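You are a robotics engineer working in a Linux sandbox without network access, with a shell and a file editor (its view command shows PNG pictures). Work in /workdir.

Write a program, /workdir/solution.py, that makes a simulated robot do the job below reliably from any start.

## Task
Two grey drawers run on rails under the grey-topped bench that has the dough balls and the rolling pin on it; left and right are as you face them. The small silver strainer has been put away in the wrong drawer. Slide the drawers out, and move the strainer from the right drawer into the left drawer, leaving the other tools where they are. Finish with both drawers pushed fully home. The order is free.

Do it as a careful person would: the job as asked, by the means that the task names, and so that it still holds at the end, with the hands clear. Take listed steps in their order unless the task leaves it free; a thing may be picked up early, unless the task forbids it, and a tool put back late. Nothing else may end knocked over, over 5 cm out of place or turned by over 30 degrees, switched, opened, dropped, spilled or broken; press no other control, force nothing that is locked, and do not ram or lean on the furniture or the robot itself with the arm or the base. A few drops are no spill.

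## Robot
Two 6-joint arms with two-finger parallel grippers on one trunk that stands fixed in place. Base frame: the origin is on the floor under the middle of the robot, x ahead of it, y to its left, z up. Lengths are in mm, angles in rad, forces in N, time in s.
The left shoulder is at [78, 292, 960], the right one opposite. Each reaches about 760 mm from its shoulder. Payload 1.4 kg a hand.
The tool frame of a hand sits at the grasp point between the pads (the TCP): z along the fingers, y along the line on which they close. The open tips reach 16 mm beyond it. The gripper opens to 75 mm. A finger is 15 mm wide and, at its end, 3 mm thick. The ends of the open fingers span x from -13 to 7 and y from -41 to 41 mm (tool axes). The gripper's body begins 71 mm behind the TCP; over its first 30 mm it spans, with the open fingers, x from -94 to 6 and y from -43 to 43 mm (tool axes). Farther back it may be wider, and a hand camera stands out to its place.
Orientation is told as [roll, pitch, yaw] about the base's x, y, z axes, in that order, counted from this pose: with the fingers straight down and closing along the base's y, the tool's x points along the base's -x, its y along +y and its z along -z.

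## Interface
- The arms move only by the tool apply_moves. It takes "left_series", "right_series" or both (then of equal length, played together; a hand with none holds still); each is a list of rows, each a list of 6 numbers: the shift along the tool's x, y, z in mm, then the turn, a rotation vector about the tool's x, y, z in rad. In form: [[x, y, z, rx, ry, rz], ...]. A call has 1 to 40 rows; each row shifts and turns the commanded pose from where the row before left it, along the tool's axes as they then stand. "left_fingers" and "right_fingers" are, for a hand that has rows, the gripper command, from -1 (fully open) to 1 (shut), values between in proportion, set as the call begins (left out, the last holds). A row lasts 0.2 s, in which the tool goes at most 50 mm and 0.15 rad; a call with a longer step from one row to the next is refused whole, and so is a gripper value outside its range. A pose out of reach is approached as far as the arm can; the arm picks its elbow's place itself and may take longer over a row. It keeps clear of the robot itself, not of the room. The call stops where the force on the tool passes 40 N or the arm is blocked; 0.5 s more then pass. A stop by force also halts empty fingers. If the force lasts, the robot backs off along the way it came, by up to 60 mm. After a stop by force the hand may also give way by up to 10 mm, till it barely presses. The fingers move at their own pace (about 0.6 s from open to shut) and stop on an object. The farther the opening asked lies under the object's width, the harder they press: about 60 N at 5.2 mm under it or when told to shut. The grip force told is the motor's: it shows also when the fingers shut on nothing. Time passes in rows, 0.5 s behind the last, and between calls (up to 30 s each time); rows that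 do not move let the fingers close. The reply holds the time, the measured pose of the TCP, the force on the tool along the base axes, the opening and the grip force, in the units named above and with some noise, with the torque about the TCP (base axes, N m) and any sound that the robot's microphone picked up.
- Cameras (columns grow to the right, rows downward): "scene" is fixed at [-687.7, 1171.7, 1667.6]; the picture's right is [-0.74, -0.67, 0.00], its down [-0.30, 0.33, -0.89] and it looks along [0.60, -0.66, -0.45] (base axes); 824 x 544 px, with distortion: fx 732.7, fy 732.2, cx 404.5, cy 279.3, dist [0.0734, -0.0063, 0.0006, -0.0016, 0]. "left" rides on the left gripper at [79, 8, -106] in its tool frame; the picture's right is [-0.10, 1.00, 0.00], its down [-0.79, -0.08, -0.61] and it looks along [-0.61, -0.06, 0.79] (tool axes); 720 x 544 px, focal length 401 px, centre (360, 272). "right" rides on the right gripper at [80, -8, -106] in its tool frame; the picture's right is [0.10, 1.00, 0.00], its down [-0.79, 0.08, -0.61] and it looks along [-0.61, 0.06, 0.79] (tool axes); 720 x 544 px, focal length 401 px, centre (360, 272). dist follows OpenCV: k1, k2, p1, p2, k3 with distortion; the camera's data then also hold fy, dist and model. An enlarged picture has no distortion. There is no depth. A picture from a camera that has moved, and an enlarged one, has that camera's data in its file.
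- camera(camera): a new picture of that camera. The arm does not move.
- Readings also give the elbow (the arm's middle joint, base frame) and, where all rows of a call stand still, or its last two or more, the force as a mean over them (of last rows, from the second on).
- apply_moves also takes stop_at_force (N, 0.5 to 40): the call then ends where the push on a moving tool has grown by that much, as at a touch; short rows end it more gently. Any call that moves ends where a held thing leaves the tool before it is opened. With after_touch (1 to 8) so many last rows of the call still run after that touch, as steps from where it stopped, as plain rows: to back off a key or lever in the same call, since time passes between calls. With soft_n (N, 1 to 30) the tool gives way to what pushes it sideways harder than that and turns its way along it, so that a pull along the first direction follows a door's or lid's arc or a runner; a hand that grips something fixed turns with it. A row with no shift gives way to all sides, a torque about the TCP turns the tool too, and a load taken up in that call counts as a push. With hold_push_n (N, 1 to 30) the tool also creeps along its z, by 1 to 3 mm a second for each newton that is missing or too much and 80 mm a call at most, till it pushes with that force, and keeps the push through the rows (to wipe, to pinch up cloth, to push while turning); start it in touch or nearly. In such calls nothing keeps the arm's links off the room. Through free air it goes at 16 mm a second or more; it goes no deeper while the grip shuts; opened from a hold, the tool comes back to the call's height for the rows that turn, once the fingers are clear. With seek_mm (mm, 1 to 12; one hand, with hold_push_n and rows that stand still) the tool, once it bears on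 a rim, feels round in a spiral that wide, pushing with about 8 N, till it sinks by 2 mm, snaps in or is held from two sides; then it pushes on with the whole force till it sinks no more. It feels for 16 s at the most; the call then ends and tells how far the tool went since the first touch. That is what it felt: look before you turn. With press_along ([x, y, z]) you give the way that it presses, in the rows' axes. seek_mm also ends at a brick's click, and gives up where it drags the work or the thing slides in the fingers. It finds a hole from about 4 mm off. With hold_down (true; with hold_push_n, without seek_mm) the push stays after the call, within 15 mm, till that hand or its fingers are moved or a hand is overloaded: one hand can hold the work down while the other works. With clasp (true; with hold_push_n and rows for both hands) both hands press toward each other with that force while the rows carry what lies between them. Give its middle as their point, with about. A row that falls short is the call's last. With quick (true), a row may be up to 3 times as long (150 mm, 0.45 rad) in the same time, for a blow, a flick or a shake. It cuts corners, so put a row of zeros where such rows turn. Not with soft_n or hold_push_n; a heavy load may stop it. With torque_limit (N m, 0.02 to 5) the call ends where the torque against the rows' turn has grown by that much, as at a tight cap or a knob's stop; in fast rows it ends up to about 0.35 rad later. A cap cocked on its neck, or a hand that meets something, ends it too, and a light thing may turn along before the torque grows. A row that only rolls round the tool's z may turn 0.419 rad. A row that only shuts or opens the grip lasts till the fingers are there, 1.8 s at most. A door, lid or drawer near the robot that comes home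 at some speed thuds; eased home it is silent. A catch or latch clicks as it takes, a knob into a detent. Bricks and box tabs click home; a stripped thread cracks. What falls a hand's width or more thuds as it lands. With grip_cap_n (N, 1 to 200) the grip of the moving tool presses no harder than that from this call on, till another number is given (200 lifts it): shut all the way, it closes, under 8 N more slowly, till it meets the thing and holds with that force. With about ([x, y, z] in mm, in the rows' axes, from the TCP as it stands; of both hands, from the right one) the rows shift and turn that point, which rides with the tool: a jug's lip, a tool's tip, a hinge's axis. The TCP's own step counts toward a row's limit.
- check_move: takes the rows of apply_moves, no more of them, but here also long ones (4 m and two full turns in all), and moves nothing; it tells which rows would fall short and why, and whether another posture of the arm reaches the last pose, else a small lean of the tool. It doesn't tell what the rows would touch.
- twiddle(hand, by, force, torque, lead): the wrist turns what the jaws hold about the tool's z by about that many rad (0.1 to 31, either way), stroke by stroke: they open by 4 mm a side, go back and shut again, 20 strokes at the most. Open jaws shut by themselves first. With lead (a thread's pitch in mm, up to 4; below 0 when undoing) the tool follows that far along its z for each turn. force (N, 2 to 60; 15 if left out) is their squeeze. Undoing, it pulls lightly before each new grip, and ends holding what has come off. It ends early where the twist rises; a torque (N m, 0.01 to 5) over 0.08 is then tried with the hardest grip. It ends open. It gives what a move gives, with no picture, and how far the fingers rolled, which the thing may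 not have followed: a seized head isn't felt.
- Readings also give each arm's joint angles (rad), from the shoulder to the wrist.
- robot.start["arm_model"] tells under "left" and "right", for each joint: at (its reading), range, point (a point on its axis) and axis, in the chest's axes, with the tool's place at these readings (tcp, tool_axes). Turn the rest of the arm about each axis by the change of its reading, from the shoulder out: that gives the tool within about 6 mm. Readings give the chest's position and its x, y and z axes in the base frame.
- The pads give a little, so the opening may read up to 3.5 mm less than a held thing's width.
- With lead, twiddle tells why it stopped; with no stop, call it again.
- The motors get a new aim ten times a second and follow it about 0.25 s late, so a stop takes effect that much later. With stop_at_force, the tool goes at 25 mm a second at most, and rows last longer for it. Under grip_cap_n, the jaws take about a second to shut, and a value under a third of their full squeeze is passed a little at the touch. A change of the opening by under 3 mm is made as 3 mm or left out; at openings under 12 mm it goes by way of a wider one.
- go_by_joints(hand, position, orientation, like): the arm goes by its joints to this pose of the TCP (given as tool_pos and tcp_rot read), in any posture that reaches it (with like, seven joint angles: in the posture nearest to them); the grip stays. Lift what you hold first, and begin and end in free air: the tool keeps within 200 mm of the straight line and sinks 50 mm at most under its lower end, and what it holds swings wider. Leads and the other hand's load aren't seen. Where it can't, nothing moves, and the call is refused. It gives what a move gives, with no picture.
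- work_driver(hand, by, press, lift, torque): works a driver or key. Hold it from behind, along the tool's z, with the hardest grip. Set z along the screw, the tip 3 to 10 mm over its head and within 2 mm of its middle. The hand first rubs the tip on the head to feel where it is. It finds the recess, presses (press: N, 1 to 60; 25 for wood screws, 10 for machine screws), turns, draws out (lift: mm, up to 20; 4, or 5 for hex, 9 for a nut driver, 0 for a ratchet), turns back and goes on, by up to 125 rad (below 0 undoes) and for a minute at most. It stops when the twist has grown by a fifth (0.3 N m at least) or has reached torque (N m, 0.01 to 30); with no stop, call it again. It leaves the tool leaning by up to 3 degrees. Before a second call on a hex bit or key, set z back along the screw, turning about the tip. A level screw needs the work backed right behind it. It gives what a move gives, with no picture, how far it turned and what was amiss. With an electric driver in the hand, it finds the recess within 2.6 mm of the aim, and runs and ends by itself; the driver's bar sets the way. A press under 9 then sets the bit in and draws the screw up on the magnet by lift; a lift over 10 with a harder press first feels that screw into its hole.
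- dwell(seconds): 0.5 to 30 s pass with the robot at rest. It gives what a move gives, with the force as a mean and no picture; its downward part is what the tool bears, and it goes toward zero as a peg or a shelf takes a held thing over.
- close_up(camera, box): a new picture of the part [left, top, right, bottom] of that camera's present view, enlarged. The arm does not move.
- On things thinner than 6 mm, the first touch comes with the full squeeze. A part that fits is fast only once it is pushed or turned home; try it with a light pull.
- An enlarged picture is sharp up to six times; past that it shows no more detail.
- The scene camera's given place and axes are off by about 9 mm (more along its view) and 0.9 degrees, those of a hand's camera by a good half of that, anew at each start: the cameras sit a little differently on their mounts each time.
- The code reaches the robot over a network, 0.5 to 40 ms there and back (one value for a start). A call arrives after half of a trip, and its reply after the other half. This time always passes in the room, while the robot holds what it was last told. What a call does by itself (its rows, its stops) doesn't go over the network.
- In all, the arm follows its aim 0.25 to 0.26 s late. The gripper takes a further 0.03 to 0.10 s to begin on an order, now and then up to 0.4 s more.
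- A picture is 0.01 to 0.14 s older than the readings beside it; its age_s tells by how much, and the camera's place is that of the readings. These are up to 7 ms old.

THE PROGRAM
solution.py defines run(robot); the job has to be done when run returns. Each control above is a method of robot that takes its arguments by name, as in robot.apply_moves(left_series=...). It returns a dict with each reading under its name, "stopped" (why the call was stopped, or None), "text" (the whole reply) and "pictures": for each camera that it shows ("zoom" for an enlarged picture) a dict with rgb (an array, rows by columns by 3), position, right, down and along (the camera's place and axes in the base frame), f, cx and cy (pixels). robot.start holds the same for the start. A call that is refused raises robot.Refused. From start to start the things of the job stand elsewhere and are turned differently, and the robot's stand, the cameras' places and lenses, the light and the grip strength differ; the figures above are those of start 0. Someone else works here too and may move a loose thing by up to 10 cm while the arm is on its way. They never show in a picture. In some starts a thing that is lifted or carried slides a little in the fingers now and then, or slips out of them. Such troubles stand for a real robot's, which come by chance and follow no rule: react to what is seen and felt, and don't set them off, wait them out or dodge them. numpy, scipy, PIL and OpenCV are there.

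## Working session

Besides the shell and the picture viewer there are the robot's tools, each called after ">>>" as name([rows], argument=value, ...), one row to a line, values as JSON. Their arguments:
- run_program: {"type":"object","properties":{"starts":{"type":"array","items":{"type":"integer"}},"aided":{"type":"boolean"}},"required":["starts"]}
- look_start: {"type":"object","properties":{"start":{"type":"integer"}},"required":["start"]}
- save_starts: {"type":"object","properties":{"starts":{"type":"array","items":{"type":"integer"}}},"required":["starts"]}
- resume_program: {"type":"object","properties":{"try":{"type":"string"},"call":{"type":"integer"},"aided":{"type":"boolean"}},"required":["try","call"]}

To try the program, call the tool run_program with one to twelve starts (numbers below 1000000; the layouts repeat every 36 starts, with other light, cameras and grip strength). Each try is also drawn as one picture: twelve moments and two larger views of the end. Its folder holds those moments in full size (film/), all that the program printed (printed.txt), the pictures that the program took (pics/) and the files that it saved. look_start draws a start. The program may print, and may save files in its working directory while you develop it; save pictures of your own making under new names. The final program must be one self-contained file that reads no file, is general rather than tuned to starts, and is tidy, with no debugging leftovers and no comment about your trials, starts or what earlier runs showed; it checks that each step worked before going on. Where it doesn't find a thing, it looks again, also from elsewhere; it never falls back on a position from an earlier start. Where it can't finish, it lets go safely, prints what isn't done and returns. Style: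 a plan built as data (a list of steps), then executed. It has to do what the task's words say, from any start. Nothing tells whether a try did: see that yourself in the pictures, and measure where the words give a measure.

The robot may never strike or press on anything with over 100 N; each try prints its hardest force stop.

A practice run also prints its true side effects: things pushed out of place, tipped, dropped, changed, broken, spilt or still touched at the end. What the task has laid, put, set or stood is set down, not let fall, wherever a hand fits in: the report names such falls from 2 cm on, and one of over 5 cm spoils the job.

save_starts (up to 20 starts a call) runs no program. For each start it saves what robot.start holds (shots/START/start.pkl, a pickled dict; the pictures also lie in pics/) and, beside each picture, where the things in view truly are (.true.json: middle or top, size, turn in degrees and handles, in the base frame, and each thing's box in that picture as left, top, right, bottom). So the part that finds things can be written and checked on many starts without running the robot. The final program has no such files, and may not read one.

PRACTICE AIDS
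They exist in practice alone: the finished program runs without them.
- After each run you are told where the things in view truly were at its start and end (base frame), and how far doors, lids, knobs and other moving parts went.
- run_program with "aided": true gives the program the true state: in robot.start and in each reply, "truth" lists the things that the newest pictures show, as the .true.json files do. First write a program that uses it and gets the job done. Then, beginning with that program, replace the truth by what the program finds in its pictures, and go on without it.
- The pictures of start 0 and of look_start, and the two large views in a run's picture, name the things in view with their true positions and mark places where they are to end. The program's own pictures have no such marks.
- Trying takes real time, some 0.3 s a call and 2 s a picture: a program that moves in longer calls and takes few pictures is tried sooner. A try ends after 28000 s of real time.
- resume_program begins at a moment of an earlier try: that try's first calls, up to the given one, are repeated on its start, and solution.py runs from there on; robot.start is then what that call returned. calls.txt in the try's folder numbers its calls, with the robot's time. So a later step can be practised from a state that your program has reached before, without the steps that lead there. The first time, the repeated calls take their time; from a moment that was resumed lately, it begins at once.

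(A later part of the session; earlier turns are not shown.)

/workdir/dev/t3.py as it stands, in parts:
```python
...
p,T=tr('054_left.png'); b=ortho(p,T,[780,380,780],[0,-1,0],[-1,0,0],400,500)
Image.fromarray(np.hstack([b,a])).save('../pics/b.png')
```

```bash
cd /workdir/dev; cmp clean.py ../solution.py && echo "solution.py is the clean build"; cat lastlook.py; ls ../runs/033_start1225 ../runs/033_start1225/pics | head -80; for d in ../runs/033_*; do echo $d $(grep -c -i thud $d/calls.txt) "$(cat $d/printed.txt | tr '\n' '|')"; done
```

```text
solution.py is the clean build
import sys,glob,cv2,json,numpy as np,os
# first and last overhead look into the left drawer, and last into the right
items=[]
for d in sorted(sum([glob.glob('/workdir/runs/%s_start*'%r) for r in sys.argv[1:2]],[])):
    if len(sys.argv)>2 and d.split('start')[1] not in sys.argv[2].split(','): continue
    fs=sorted([f for f in glob.glob(d+'/pics/*.png') if 'scene' not in f],key=lambda f:int(os.path.basename(f).split('_')[0]))
    J=[json.load(open(f[:-4]+'.json')) for f in fs]
    ns=[int(os.path.basename(f).split('_')[0]) for f in fs]
    # runs of four pictures in quick succession = surveys
    groups=[];cur=[0]
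    for i in range(1,len(fs)):
        if ns[i]-ns[i-1]<=6 and fs[i].split('_')[-1]==fs[i-1].split('_')[-1] and J[i]['position'][2]>940: cur.append(i)
        else: groups.append(cur);cur=[i]
    groups.append(cur); groups=[g for g in groups if len(g)>=4 and ns[g[0]]>60]
    pick=[groups[0][-4] if len(groups[0])<8 else groups[0][-8],groups[-1][0]]
    for i in pick:
        im=cv2.imread(fs[i]); im=(255*(im/255.)**0.75).astype(np.uint8)[:400]
        cv2.putText(im,d.split('/')[-1]+' '+os.path.basename(fs[i])[:-4],(5,385),0,0.8,(0,255,255),2); items.append(im)
cols=4
while len(items)%cols: items.append(np.zeros_like(items[0]))
S=np.vstack([np.hstack(items[i:i+cols]) for i in range(0,len(items),cols)])
s=min(1,1900/S.shape[1]); cv2.imwrite('/workdir/pics/a.png',cv2.resize(S,None,fx=s,fy=s,interpolation=cv2.INTER_AREA))
../runs/033_start1225:
calls.txt
film
film.png
pics
printed.txt
solution.py

../runs/033_start1225/pics:
000_left.json
000_left.png
000_right.json
000_right.png
000_scene.json
000_scene.png
006_left.json
006_left.png
008_left.json
008_left.png
014_right.json
014_right.png
016_right.json
016_right.png
019_left.json
019_left.png
023_right.json
023_right.png
034_right.json
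034_right.png
063_right.json
063_right.png
069_right.json
069_right.png
096_right.json
096_right.png
107_left.json
107_left.png
134_left.json
134_left.png
140_left.json
140_left.png
144_left.json
144_left.png
149_left.json
149_left.png
154_left.json
154_left.png
163_right.json
163_right.png
168_right.json
168_right.png
172_right.json
172_right.png
177_right.json
177_right.png
182_right.json
182_right.png
185_right.json
185_right.png
192_right.json
192_right.png
203_right.json
203_right.png
210_right.json
210_right.png
321_left.json
321_left.png
326_left.json
326_left.png
330_left.json
330_left.png
334_left.json
334_left.png
343_right.json
343_right.png
347_right.json
347_right.png
351_right.json
351_right.png
356_right.json
../runs/033_start1224 0 All steps are done.|
../runs/033_start1225 0 All steps are done.|
../runs/033_start1226 0 All steps are done.|
../runs/033_start1227 0 All steps are done.|
../runs/033_start1228 0 All steps are done.|
../runs/033_start1229 0 All steps are done.|
../runs/033_start1230 0 All steps are done.|
../runs/033_start1231 0 All steps are done.|
../runs/033_start1232 0 All steps are done.|
../runs/033_start1233 0 All steps are done.|
../runs/033_start1234 0 All steps are done.|
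../runs/033_start1235 0 All steps are done.|
```

```bash
cd /workdir/dev; python3 lastlook.py 033 1225,1226,1234,1235; head -5 ../runs/033_start1225/calls.txt; grep -n "fingers" ../runs/033_start1225/calls.txt | cut -c1-200 | head -50
```

```text
1 0.8 s go_by_joints
2 0.8 s check_move
3 3.5 s apply_moves
4 5.4 s apply_moves
5 5.4 s camera
```

View /workdir/pics/a.png

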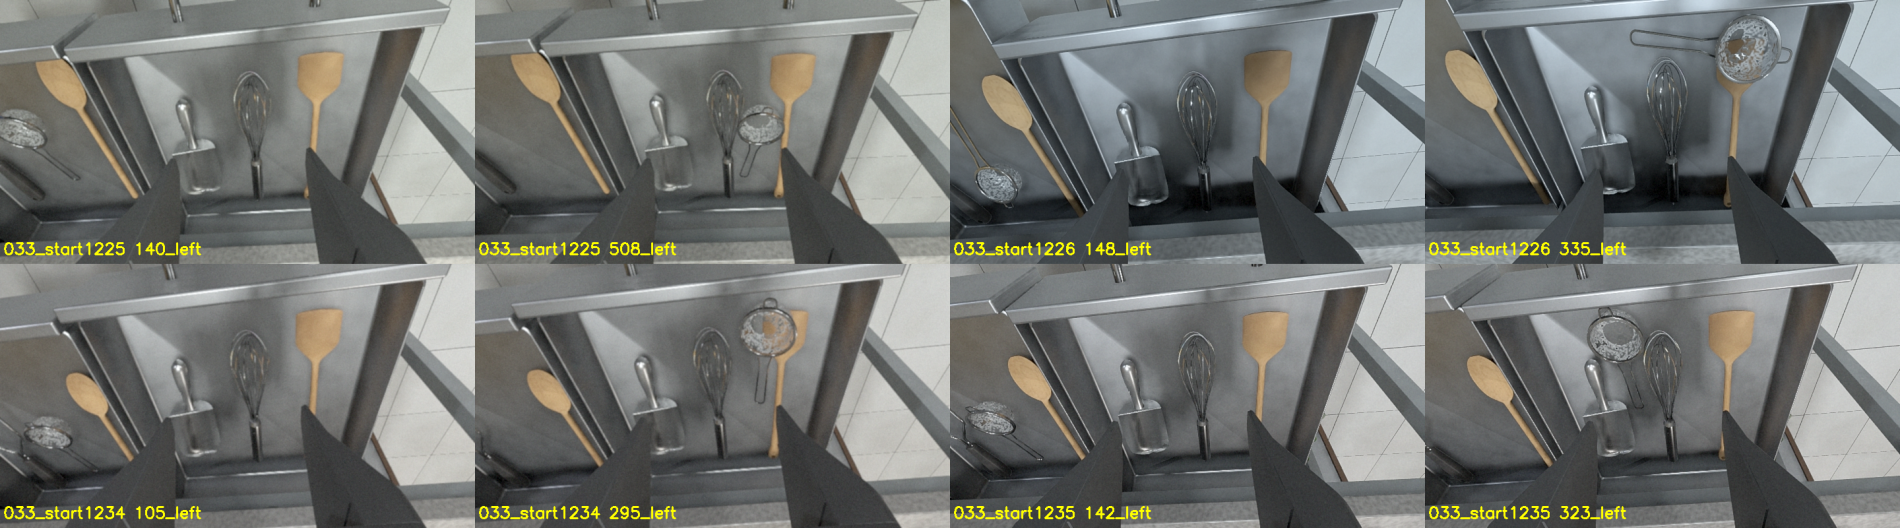

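```bash
cd /workdir; ls runs/033_start1225/pics/*.png | xargs -n1 basename | tr '\n' ' '; echo; ls runs/033_start1230/pics/*.png | xargs -n1 basename | tr '\n' ' '
python3 - <<'E'
import cv2,numpy as np,glob,os
def sheet(run,lo,hi,out):
    fs=sorted([f for f in glob.glob(f'runs/{run}/pics/*.png') if 'scene' not in f and lo<=int(os.path.basename(f).split('_')[0])<=hi])
    it=[]
    for f in fs:
        im=cv2.imread(f); im=(255*(im/255.)**0.75).astype(np.uint8)
        cv2.putText(im,os.path.basename(f)[:-4],(5,530),0,1.2,(0,255,255),2); it.append(im)
    c=6
    while len(it)%c: it.append(np.zeros_like(it[0]))
    S=np.vstack([np.hstack(it[i:i+c]) for i in range(0,len(it),c)])
    s=1950/S.shape[1]; cv2.imwrite(out,cv2.resize(S,None,fx=s,fy=s,interpolation=cv2.INTER_AREA))
sheet('033_start1225',160,530,'pics/b.png')
E
```

```text
000_left.png 000_right.png 000_scene.png 006_left.png 008_left.png 014_right.png 016_right.png 019_left.png 023_right.png 034_right.png 063_right.png 069_right.png 096_right.png 107_left.png 134_left.png 140_left.png 144_left.png 149_left.png 154_left.png 163_right.png 168_right.png 172_right.png 177_right.png 182_right.png 185_right.png 192_right.png 203_right.png 210_right.png 321_left.png 326_left.png 330_left.png 334_left.png 343_right.png 347_right.png 351_right.png 356_right.png 364_left.png 368_left.png 379_left.png 386_left.png 508_left.png 512_left.png 516_left.png 520_left.png 526_left.png 553_left.png 558_left.png 603_left.png 612_right.png 639_right.png 644_right.png 683_right.png 
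000_left.png 000_right.png 000_scene.png 006_left.png 008_left.png 014_right.png 016_right.png 019_left.png 023_right.png 034_right.png 061_right.png 067_right.png 096_right.png 107_left.png 136_left.png 142_left.png 169_left.png 175_left.png 179_left.png 183_left.png 188_left.png 197_right.png 202_right.png 206_right.png 210_right.png 215_right.png 218_right.png 225_right.png 228_right.png 241_right.png 248_right.png 367_left.png 371_left.png 376_left.png 380_left.png 389_right.png 393_right.png 397_right.png 401_right.png 409_left.png 413_left.png 426_left.png 433_left.png 550_left.png 555_left.png 559_left.png 563_left.png 569_left.png 593_left.png 599_left.png 654_left.png 663_right.png 687_right.png 692_right.png 748_right.png 
```

View /workdir/pics/b.png

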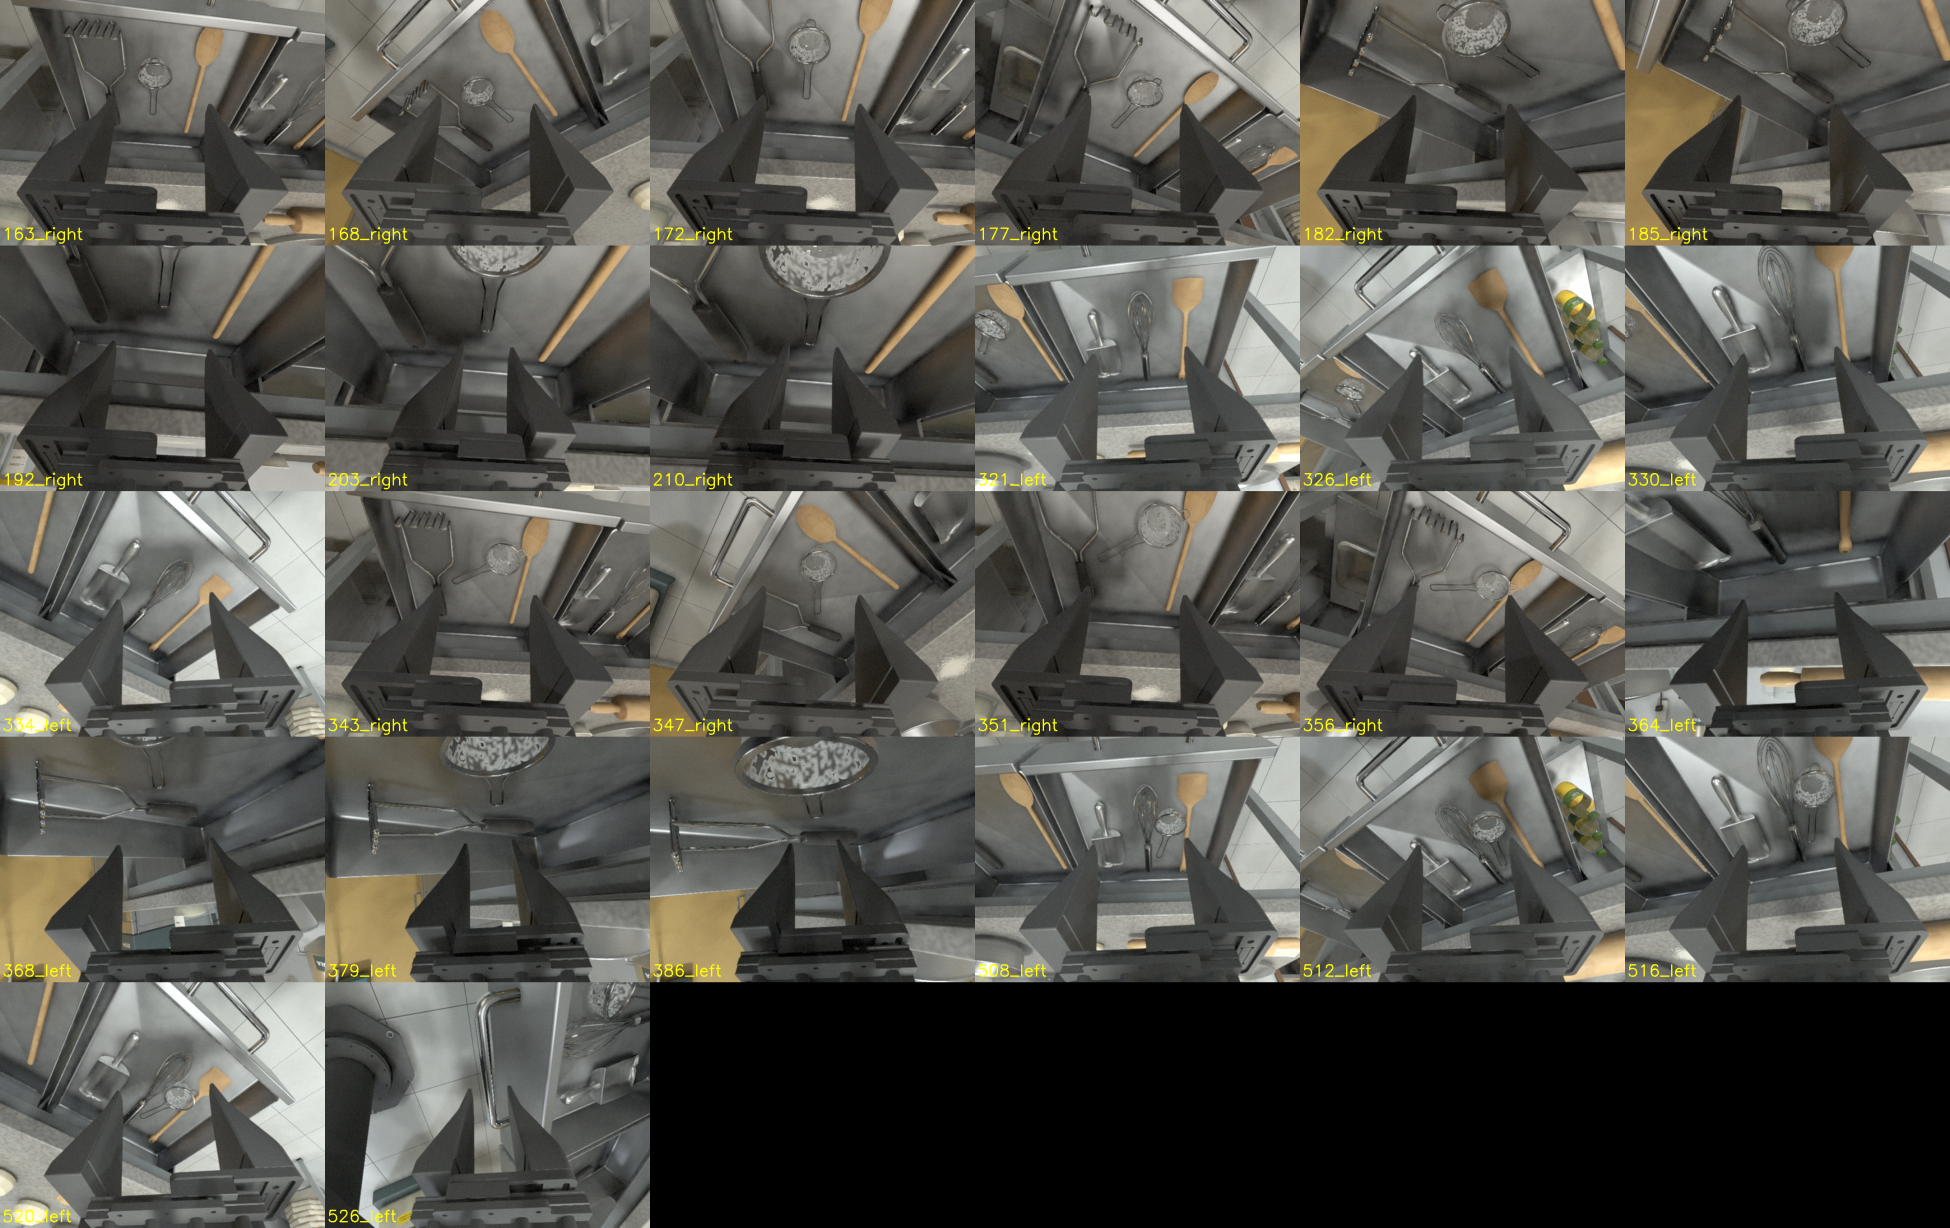

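>>> run_program(starts=[1236,1237,1238,1239,1240,1241,1242,1243,1244,1245,1246,1247], aided=false)

```text
start 1236: the program ran to its end; ended at 501 s after 534 calls; force stops 0; side effects: none; picture: runs/034_start1236/film.png
truly, at the start (base frame, mm): right shaping bench drawer middle [690.0, -80.0, 723.0], slid to 0.0 (shut 0.0, open 320.0); left shaping bench drawer middle [690.0, 280.0, 723.0], slid to 0.0 (shut 0.0, open 320.0); rolling pin middle [640.0, 430.0, 908.0], turned -90.0 degrees; flour bowl middle [700.0, -180.0, 915.0], turned -180.0 degrees; dough ball middle [720.0, 100.0, 899.0]; dough in a tub middle [750.0, -450.0, 907.0], turned 180.0 degrees; dough tub middle [750.0, -450.0, 944.0], turned -90.0 degrees; dough tub lid middle [750.0, -450.0, 1003.0], turned -90.0 degrees; pastry brush middle [770.0, 500.0, 886.0], turned -100.0 degrees; wooden spatula middle [772.0, 380.0, 702.0], turned -178.0 degrees; flour scoop middle [772.0, 180.0, 717.0], turned 179.0 degrees; whisk middle [772.0, 280.0, 723.0], turned 179.0 degrees; dough ball middle [830.0, 200.0, 899.0]
truly, at the end (base frame, mm): right shaping bench drawer middle [690.0, -80.0, 723.0], slid to 0.0 (shut 0.0, open 320.0); left shaping bench drawer middle [690.0, 280.0, 723.0], slid to 0.0 (shut 0.0, open 320.0); rolling pin middle [640.0, 430.0, 908.0], turned -90.0 degrees
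truly, parts that move: right shaping bench drawer slides from 0 (shut) to 320 (open) mm: 0 at the start, 0 to 306.1 on the way, 0 at the end; left shaping bench drawer slides from 0 (shut) to 320 (open) mm: 0 at the start, 0 to 308.4 on the way, 0 at the end
All steps are done.

start 1237: the program ran to its end; ended at 464 s after 498 calls; force stops 0; side effects: none; picture: runs/034_start1237/film.png
truly, at the start (base frame, mm): right shaping bench drawer middle [740.0, -180.0, 723.0], slid to 0.0 (shut 0.0, open 320.0); left shaping bench drawer middle [740.0, 180.0, 723.0], slid to 0.0 (shut 0.0, open 320.0); tea strainer middle [843.0, -180.0, 720.0], turned -178.0 degrees; rolling pin middle [690.0, 330.0, 908.0], turned -90.0 degrees; flour bowl middle [750.0, -280.0, 915.0], turned -180.0 degrees; pastry brush middle [820.0, 400.0, 886.0], turned -100.0 degrees
truly, at the end (base frame, mm): right shaping bench drawer middle [740.0, -180.0, 723.0], slid to 0.0 (shut 0.0, open 320.0); left shaping bench drawer middle [740.0, 180.0, 723.0], slid to 0.0 (shut 0.0, open 320.0); rolling pin middle [690.0, 330.0, 908.0], turned -90.0 degrees
truly, parts that move: right shaping bench drawer slides from 0 (shut) to 320 (open) mm: 0 at the start, 0 to 312.8 on the way, 0 at the end; left shaping bench drawer slides from 0 (shut) to 320 (open) mm: 0 at the start, 0 to 312.1 on the way, 0 at the end
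All steps are done.

start 1238: the program ran to its end; ended at 514 s after 579 calls; force stops 0; side effects: none; picture: runs/034_start1238/film.png
truly, at the start (base frame, mm): right shaping bench drawer middle [690.0, -130.0, 723.0], slid to 0.0 (shut 0.0, open 320.0); left shaping bench drawer middle [690.0, 230.0, 723.0], slid to 0.0 (shut 0.0, open 320.0); tea strainer middle [745.0, -130.0, 720.0], turned -178.0 degrees; rolling pin middle [640.0, 380.0, 908.0], turned -90.0 degrees; flour bowl middle [700.0, -230.0, 915.0], turned -180.0 degrees; pastry brush middle [770.0, 450.0, 886.0], turned -100.0 degrees; dough in a tub middle [750.0, -500.0, 907.0], turned 180.0 degrees; dough tub middle [750.0, -500.0, 944.0], turned -90.0 degrees; dough ball middle [720.0, 50.0, 899.0]; wooden spatula middle [772.0, 330.0, 702.0], turned -178.0 degrees; dough tub lid middle [750.0, -500.0, 1003.0], turned -90.0 degrees; whisk middle [772.0, 230.0, 723.0], turned 179.0 degrees
truly, at the end (base frame, mm): right shaping bench drawer middle [690.0, -130.0, 723.0], slid to 0.0 (shut 0.0, open 320.0); left shaping bench drawer middle [690.0, 230.0, 723.0], slid to 0.0 (shut 0.0, open 320.0); rolling pin middle [640.0, 380.0, 908.0], turned -90.0 degrees
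truly, parts that move: right shaping bench drawer slides from 0 (shut) to 320 (open) mm: 0 at the start, 0 to 318.2 on the way, 0 at the end; left shaping bench drawer slides from 0 (shut) to 320 (open) mm: 0 at the start, 0 to 307.3 on the way, 0 at the end
All steps are done.

start 1239: the program ran to its end; ended at 463 s after 496 calls; force stops 0; side effects: none; picture: runs/034_start1239/film.png
truly, at the start (base frame, mm): right shaping bench drawer middle [790.0, -80.0, 723.0], slid to 0.0 (shut 0.0, open 320.0); left shaping bench drawer middle [790.0, 280.0, 723.0], slid to 0.0 (shut 0.0, open 320.0); rolling pin middle [740.0, 430.0, 908.0], turned -90.0 degrees; flour bowl middle [800.0, -180.0, 915.0], turned -180.0 degrees
truly, at the end (base frame, mm): right shaping bench drawer middle [790.0, -80.0, 723.0], slid to 0.0 (shut 0.0, open 320.0); left shaping bench drawer middle [790.0, 280.0, 723.0], slid to 0.0 (shut 0.0, open 320.0)
truly, parts that move: right shaping bench drawer slides from 0 (shut) to 320 (open) mm: 0 at the start, 0 to 312.2 on the way, 0 at the end; left shaping bench drawer slides from 0 (shut) to 320 (open) mm: 0 at the start, 0 to 320 on the way, 0 at the end
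All steps are done.

start 1240: the program ran to its end; ended at 518 s after 554 calls; force stops 0; side effects: none; picture: runs/034_start1240/film.png
truly, at the start (base frame, mm): right shaping bench drawer middle [690.0, -130.0, 723.0], slid to 0.0 (shut 0.0, open 320.0); left shaping bench drawer middle [690.0, 230.0, 723.0], slid to 0.0 (shut 0.0, open 320.0); rolling pin middle [640.0, 380.0, 908.0], turned -90.0 degrees; flour bowl middle [700.0, -230.0, 915.0], turned -180.0 degrees; pastry brush middle [770.0, 450.0, 886.0], turned -100.0 degrees; dough ball middle [720.0, 50.0, 899.0]; dough in a tub middle [750.0, -500.0, 907.0], turned 180.0 degrees; dough tub middle [750.0, -500.0, 944.0], turned -90.0 degrees; potato masher middle [772.0, -186.0, 726.0], turned -178.0 degrees; dough tub lid middle [750.0, -500.0, 1003.0], turned -90.0 degrees; whisk middle [772.0, 230.0, 723.0], turned 179.0 degrees
truly, at the end (base frame, mm): right shaping bench drawer middle [690.0, -130.0, 723.0], slid to 0.0 (shut 0.0, open 320.0); left shaping bench drawer middle [690.0, 230.0, 723.0], slid to 0.0 (shut 0.0, open 320.0); rolling pin middle [640.0, 380.0, 908.0], turned -90.0 degrees
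truly, parts that move: right shaping bench drawer slides from 0 (shut) to 320 (open) mm: 0 at the start, 0 to 320 on the way, 0 at the end; left shaping bench drawer slides from 0 (shut) to 320 (open) mm: 0 at the start, 0 to 315.3 on the way, 0 at the end
All steps are done.

start 1241: the program ran to its end; ended at 624 s after 673 calls; force stops 0; side effects: none; picture: runs/034_start1241/film.png
truly, at the start (base frame, mm): right shaping bench drawer middle [740.0, -180.0, 723.0], slid to 0.0 (shut 0.0, open 320.0); left shaping bench drawer middle [740.0, 180.0, 723.0], slid to 0.0 (shut 0.0, open 320.0); tea strainer middle [800.0, -180.0, 720.0], turned -178.0 degrees; rolling pin middle [690.0, 330.0, 908.0], turned -90.0 degrees; flour bowl middle [750.0, -280.0, 915.0], turned -180.0 degrees; pastry brush middle [820.0, 400.0, 886.0], turned -100.0 degrees; potato masher middle [800.0, -280.0, 726.0], turned -178.0 degrees
truly, at the end (base frame, mm): right shaping bench drawer middle [740.0, -180.0, 723.0], slid to 0.0 (shut 0.0, open 320.0); left shaping bench drawer middle [740.0, 180.0, 723.0], slid to 0.0 (shut 0.0, open 320.0); rolling pin middle [690.0, 330.0, 908.0], turned -90.0 degrees
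truly, parts that move: right shaping bench drawer slides from 0 (shut) to 320 (open) mm: 0 at the start, 0 to 312.4 on the way, 0 at the end; left shaping bench drawer slides from 0 (shut) to 320 (open) mm: 0 at the start, 0 to 309 on the way, 0 at the end
All steps are done.

start 1242: the program ran to its end; ended at 454 s after 482 calls; force stops 0; side effects: none; picture: runs/034_start1242/film.png
truly, at the start (base frame, mm): right shaping bench drawer middle [840.0, -230.0, 723.0], slid to 0.0 (shut 0.0, open 320.0); left shaping bench drawer middle [840.0, 130.0, 723.0], slid to 0.0 (shut 0.0, open 320.0); rolling pin middle [790.0, 280.0, 908.0], turned -90.0 degrees
truly, at the end (base frame, mm): right shaping bench drawer middle [840.0, -230.0, 723.0], slid to 0.0 (shut 0.0, open 320.0); left shaping bench drawer middle [840.0, 130.0, 723.0], slid to 0.1 (shut 0.0, open 320.0); tea strainer middle [848.0, 72.0, 728.0], turned 170.0 degrees
truly, parts that move: right shaping bench drawer slides from 0 (shut) to 320 (open) mm: 0 at the start, 0 to 312.5 on the way, 0 at the end; left shaping bench drawer slides from 0 (shut) to 320 (open) mm: 0 at the start, 0 to 316.9 on the way, 0.1 at the end
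All steps are done.

start 1243: the program ran to its end; ended at 627 s after 683 calls; force stops 0; side effects: none; picture: runs/034_start1243/film.png
truly, at the start (base frame, mm): right shaping bench drawer middle [790.0, -180.0, 723.0], slid to 0.0 (shut 0.0, open 320.0); left shaping bench drawer middle [790.0, 180.0, 723.0], slid to 0.0 (shut 0.0, open 320.0); tea strainer middle [844.0, -180.0, 720.0], turned -178.0 degrees; left shaping bench drawer inside top [872.0, 180.0, 696.0], turned -90.0 degrees; rolling pin middle [740.0, 330.0, 908.0], turned -90.0 degrees; flour bowl middle [800.0, -280.0, 915.0], turned -180.0 degrees
truly, at the end (base frame, mm): right shaping bench drawer middle [790.0, -180.0, 723.0], slid to 0.0 (shut 0.0, open 320.0); left shaping bench drawer middle [790.0, 180.0, 723.0], slid to 0.0 (shut 0.0, open 320.0); tea strainer middle [861.0, 226.0, 720.0], turned 161.0 degrees
truly, parts that move: right shaping bench drawer slides from 0 (shut) to 320 (open) mm: 0 at the start, 0 to 320 on the way, 0 at the end; left shaping bench drawer slides from 0 (shut) to 320 (open) mm: 0 at the start, 0 to 315.9 on the way, 0 at the end
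All steps are done.

start 1244: the program ran to its end; ended at 608 s after 622 calls; force stops 0; side effects: none; picture: runs/034_start1244/film.png
truly, at the start (base frame, mm): right shaping bench drawer middle [840.0, -230.0, 723.0], slid to 0.0 (shut 0.0, open 320.0); left shaping bench drawer middle [840.0, 130.0, 723.0], slid to 0.0 (shut 0.0, open 320.0)
truly, at the end (base frame, mm): right shaping bench drawer middle [840.0, -230.0, 723.0], slid to 0.0 (shut 0.0, open 320.0); left shaping bench drawer middle [840.0, 130.0, 723.0], slid to 0.1 (shut 0.0, open 320.0)
truly, parts that move: right shaping bench drawer slides from 0 (shut) to 320 (open) mm: 0 at the start, 0 to 317.1 on the way, 0 at the end; left shaping bench drawer slides from 0 (shut) to 320 (open) mm: 0 at the start, 0 to 315.5 on the way, 0.1 at the end
Trying to move the strainer into the left drawer: the right arm was stopped: stopped in row 3 (right hand): the held thing left the tool; the commanded pose is now the measured one
All steps are done.

start 1245: the program ran to its end; ended at 455 s after 501 calls; force stops 0; side effects: none; picture: runs/034_start1245/film.png
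truly, at the start (base frame, mm): right shaping bench drawer middle [790.0, -130.0, 723.0], slid to 0.0 (shut 0.0, open 320.0); left shaping bench drawer middle [790.0, 230.0, 723.0], slid to 0.0 (shut 0.0, open 320.0); rolling pin middle [740.0, 380.0, 908.0], turned -90.0 degrees; flour bowl middle [800.0, -230.0, 915.0], turned -180.0 degrees
truly, at the end (base frame, mm): right shaping bench drawer middle [790.0, -130.0, 723.0], slid to 0.0 (shut 0.0, open 320.0); left shaping bench drawer middle [790.0, 230.0, 723.0], slid to 0.0 (shut 0.0, open 320.0); tea strainer middle [792.0, 174.0, 720.0], turned 176.0 degrees
truly, parts that move: right shaping bench drawer slides from 0 (shut) to 320 (open) mm: 0 at the start, 0 to 308 on the way, 0 at the end; left shaping bench drawer slides from 0 (shut) to 320 (open) mm: 0 at the start, 0 to 317.5 on the way, 0 at the end
All steps are done.

start 1246: the program ran to its end; ended at 476 s after 521 calls; force stops 0; side effects: none; picture: runs/034_start1246/film.png
truly, at the start (base frame, mm): right shaping bench drawer middle [740.0, -130.0, 723.0], slid to 0.0 (shut 0.0, open 320.0); left shaping bench drawer middle [740.0, 230.0, 723.0], slid to 0.0 (shut 0.0, open 320.0); tea strainer middle [822.0, -101.0, 720.0], turned -178.0 degrees; rolling pin middle [690.0, 380.0, 908.0], turned -90.0 degrees; flour bowl middle [750.0, -230.0, 915.0], turned -180.0 degrees; pastry brush middle [820.0, 450.0, 886.0], turned -100.0 degrees; dough ball middle [770.0, 50.0, 899.0]
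truly, at the end (base frame, mm): right shaping bench drawer middle [740.0, -130.0, 723.0], slid to 0.0 (shut 0.0, open 320.0); left shaping bench drawer middle [740.0, 230.0, 723.0], slid to 0.0 (shut 0.0, open 320.0); rolling pin middle [690.0, 380.0, 908.0], turned -90.0 degrees
truly, parts that move: right shaping bench drawer slides from 0 (shut) to 320 (open) mm: 0 at the start, 0 to 311.8 on the way, 0 at the end; left shaping bench drawer slides from 0 (shut) to 320 (open) mm: 0 at the start, 0 to 295.1 on the way, 0 at the end
All steps are done.

start 1247: the program ran to its end; ended at 509 s after 565 calls; force stops 0; side effects: none; picture: runs/034_start1247/film.png
truly, at the start (base frame, mm): right shaping bench drawer middle [690.0, -80.0, 723.0], slid to 0.0 (shut 0.0, open 320.0); left shaping bench drawer middle [690.0, 280.0, 723.0], slid to 0.0 (shut 0.0, open 320.0); rolling pin middle [640.0, 430.0, 908.0], turned -90.0 degrees; flour bowl middle [700.0, -180.0, 915.0], turned -180.0 degrees; dough in a tub middle [750.0, -450.0, 907.0], turned 180.0 degrees; dough tub middle [750.0, -450.0, 944.0], turned -90.0 degrees; dough tub lid middle [750.0, -450.0, 1003.0], turned -90.0 degrees; pastry brush middle [770.0, 500.0, 886.0], turned -100.0 degrees; wooden spatula middle [772.0, 380.0, 702.0], turned -178.0 degrees; whisk middle [772.0, 280.0, 723.0], turned 179.0 degrees; dough ball middle [830.0, 200.0, 899.0]
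truly, at the end (base frame, mm): right shaping bench drawer middle [690.0, -80.0, 723.0], slid to 0.0 (shut 0.0, open 320.0); left shaping bench drawer middle [690.0, 280.0, 723.0], slid to 0.0 (shut 0.0, open 320.0); rolling pin middle [640.0, 430.0, 908.0], turned -90.0 degrees
truly, parts that move: right shaping bench drawer slides from 0 (shut) to 320 (open) mm: 0 at the start, 0 to 311.5 on the way, 0 at the end; left shaping bench drawer slides from 0 (shut) to 320 (open) mm: 0 at the start, 0 to 307.7 on the way, 0 at the end
All steps are done.
```

```bash
cd /workdir/dev; cmp clean.py ../solution.py && echo "solution.py is the clean build"; python3 lastlook.py 034 1236,1237,1238,1239,1240,1241,1242,1244,1246,1247
```

```text
solution.py is the clean build
```

View /workdir/pics/a.png

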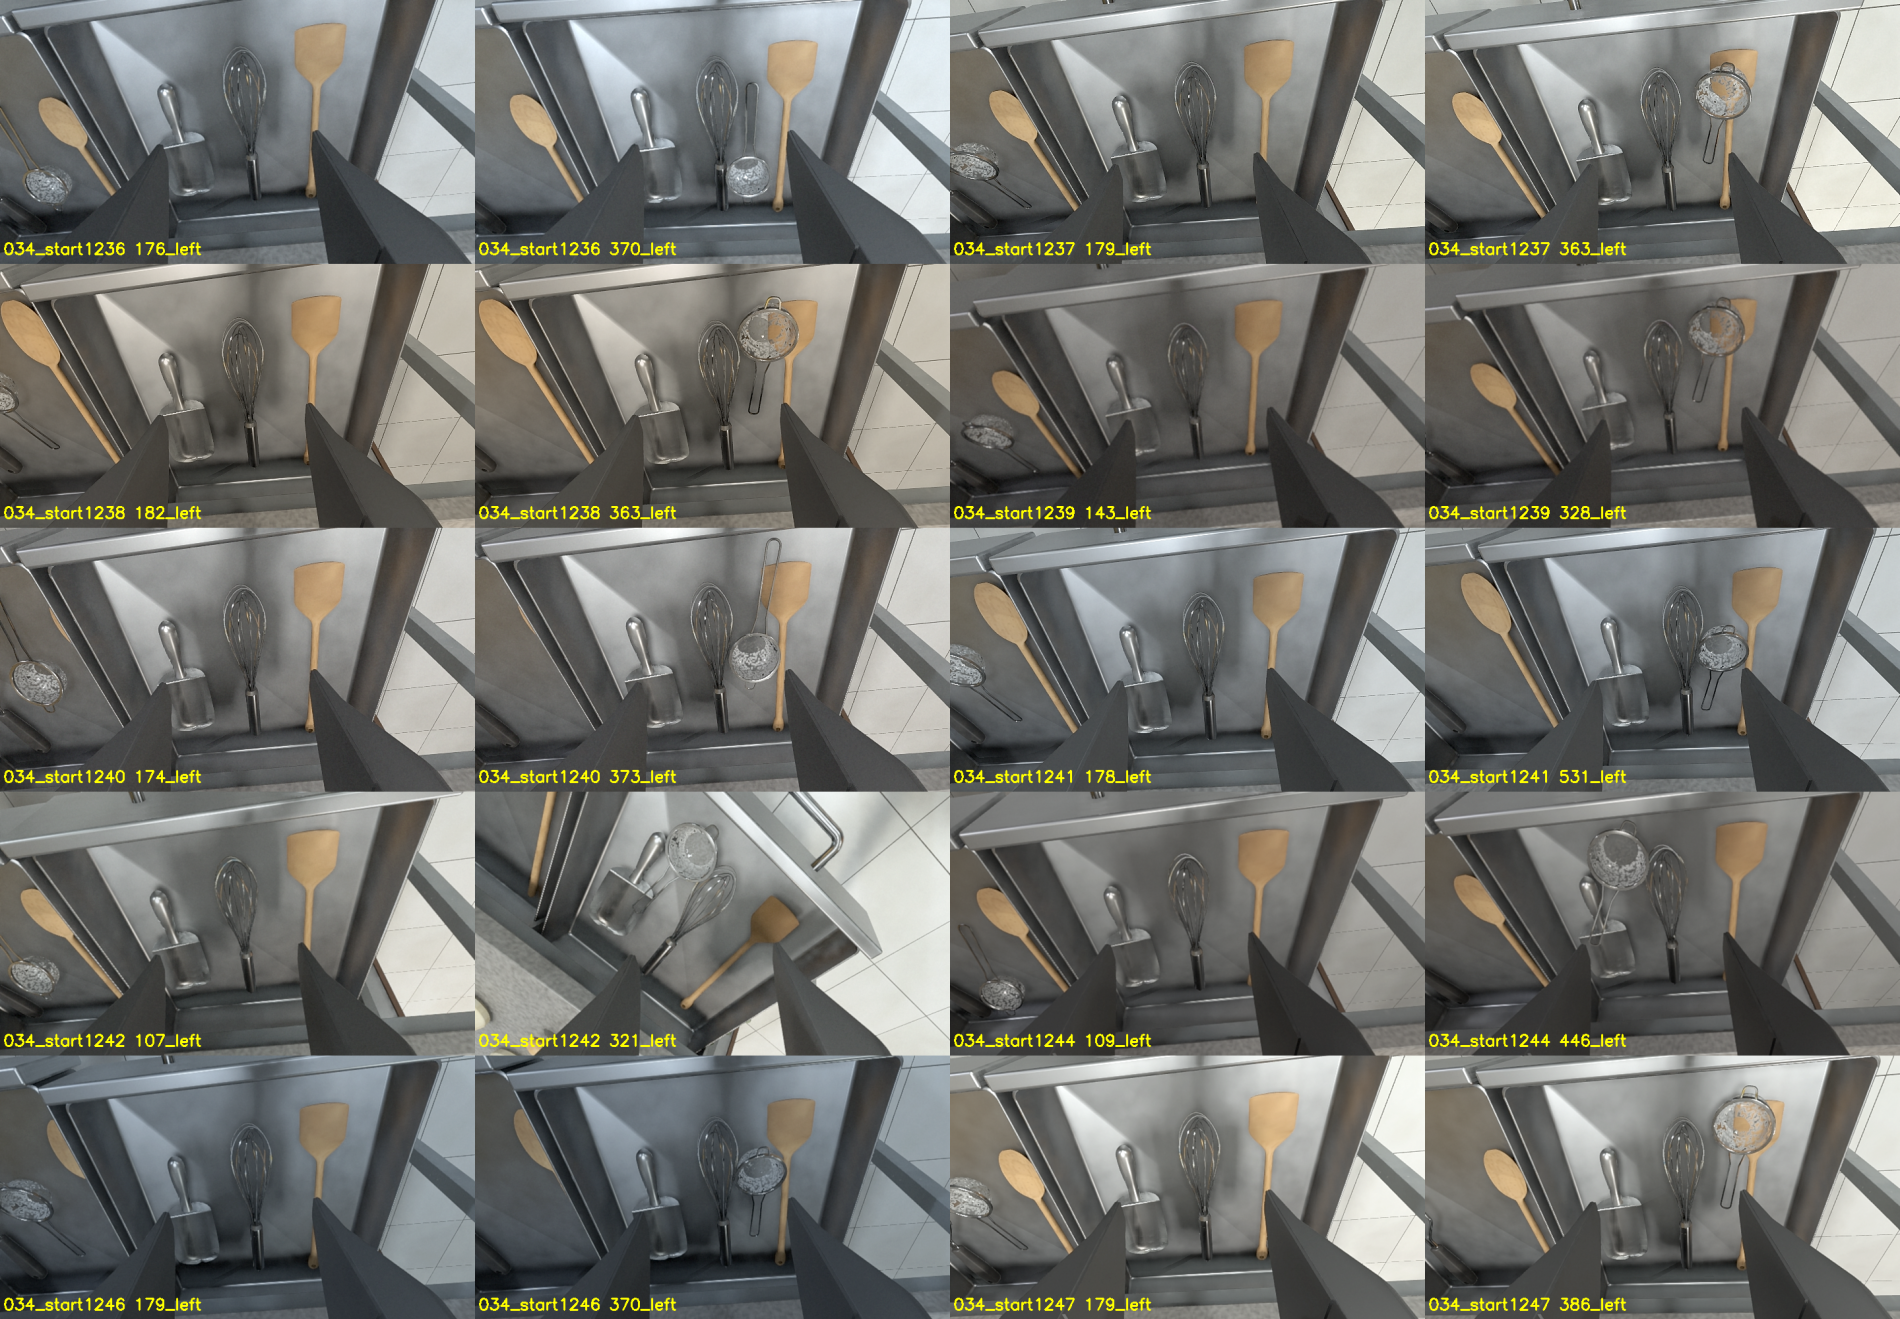

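```bash
cd /workdir; cat > dev/picsheet.py <<'E'
import cv2,numpy as np,glob,os,sys
run,lo,hi=sys.argv[1],int(sys.argv[2]),int(sys.argv[3])
fs=sorted([f for f in glob.glob(f'/workdir/runs/{run}/pics/*.png') if 'scene' not in f and lo<=int(os.path.basename(f).split('_')[0])<=hi])
it=[]
for f in fs:
    im=cv2.imread(f); im=(255*(im/255.)**0.75).astype(np.uint8)
    cv2.putText(im,os.path.basename(f)[:-4],(5,530),0,1.2,(0,255,255),2); it.append(im)
c=6
while len(it)%c: it.append(np.zeros_like(it[0]))
S=np.vstack([np.hstack(it[i:i+c]) for i in range(0,len(it),c)])
s=1950/S.shape[1]; cv2.imwrite('/workdir/pics/b.png',cv2.resize(S,None,fx=s,fy=s,interpolation=cv2.INTER_AREA))
E
python3 dev/picsheet.py 034_start1244 128 470
```

```text
(no output)
```

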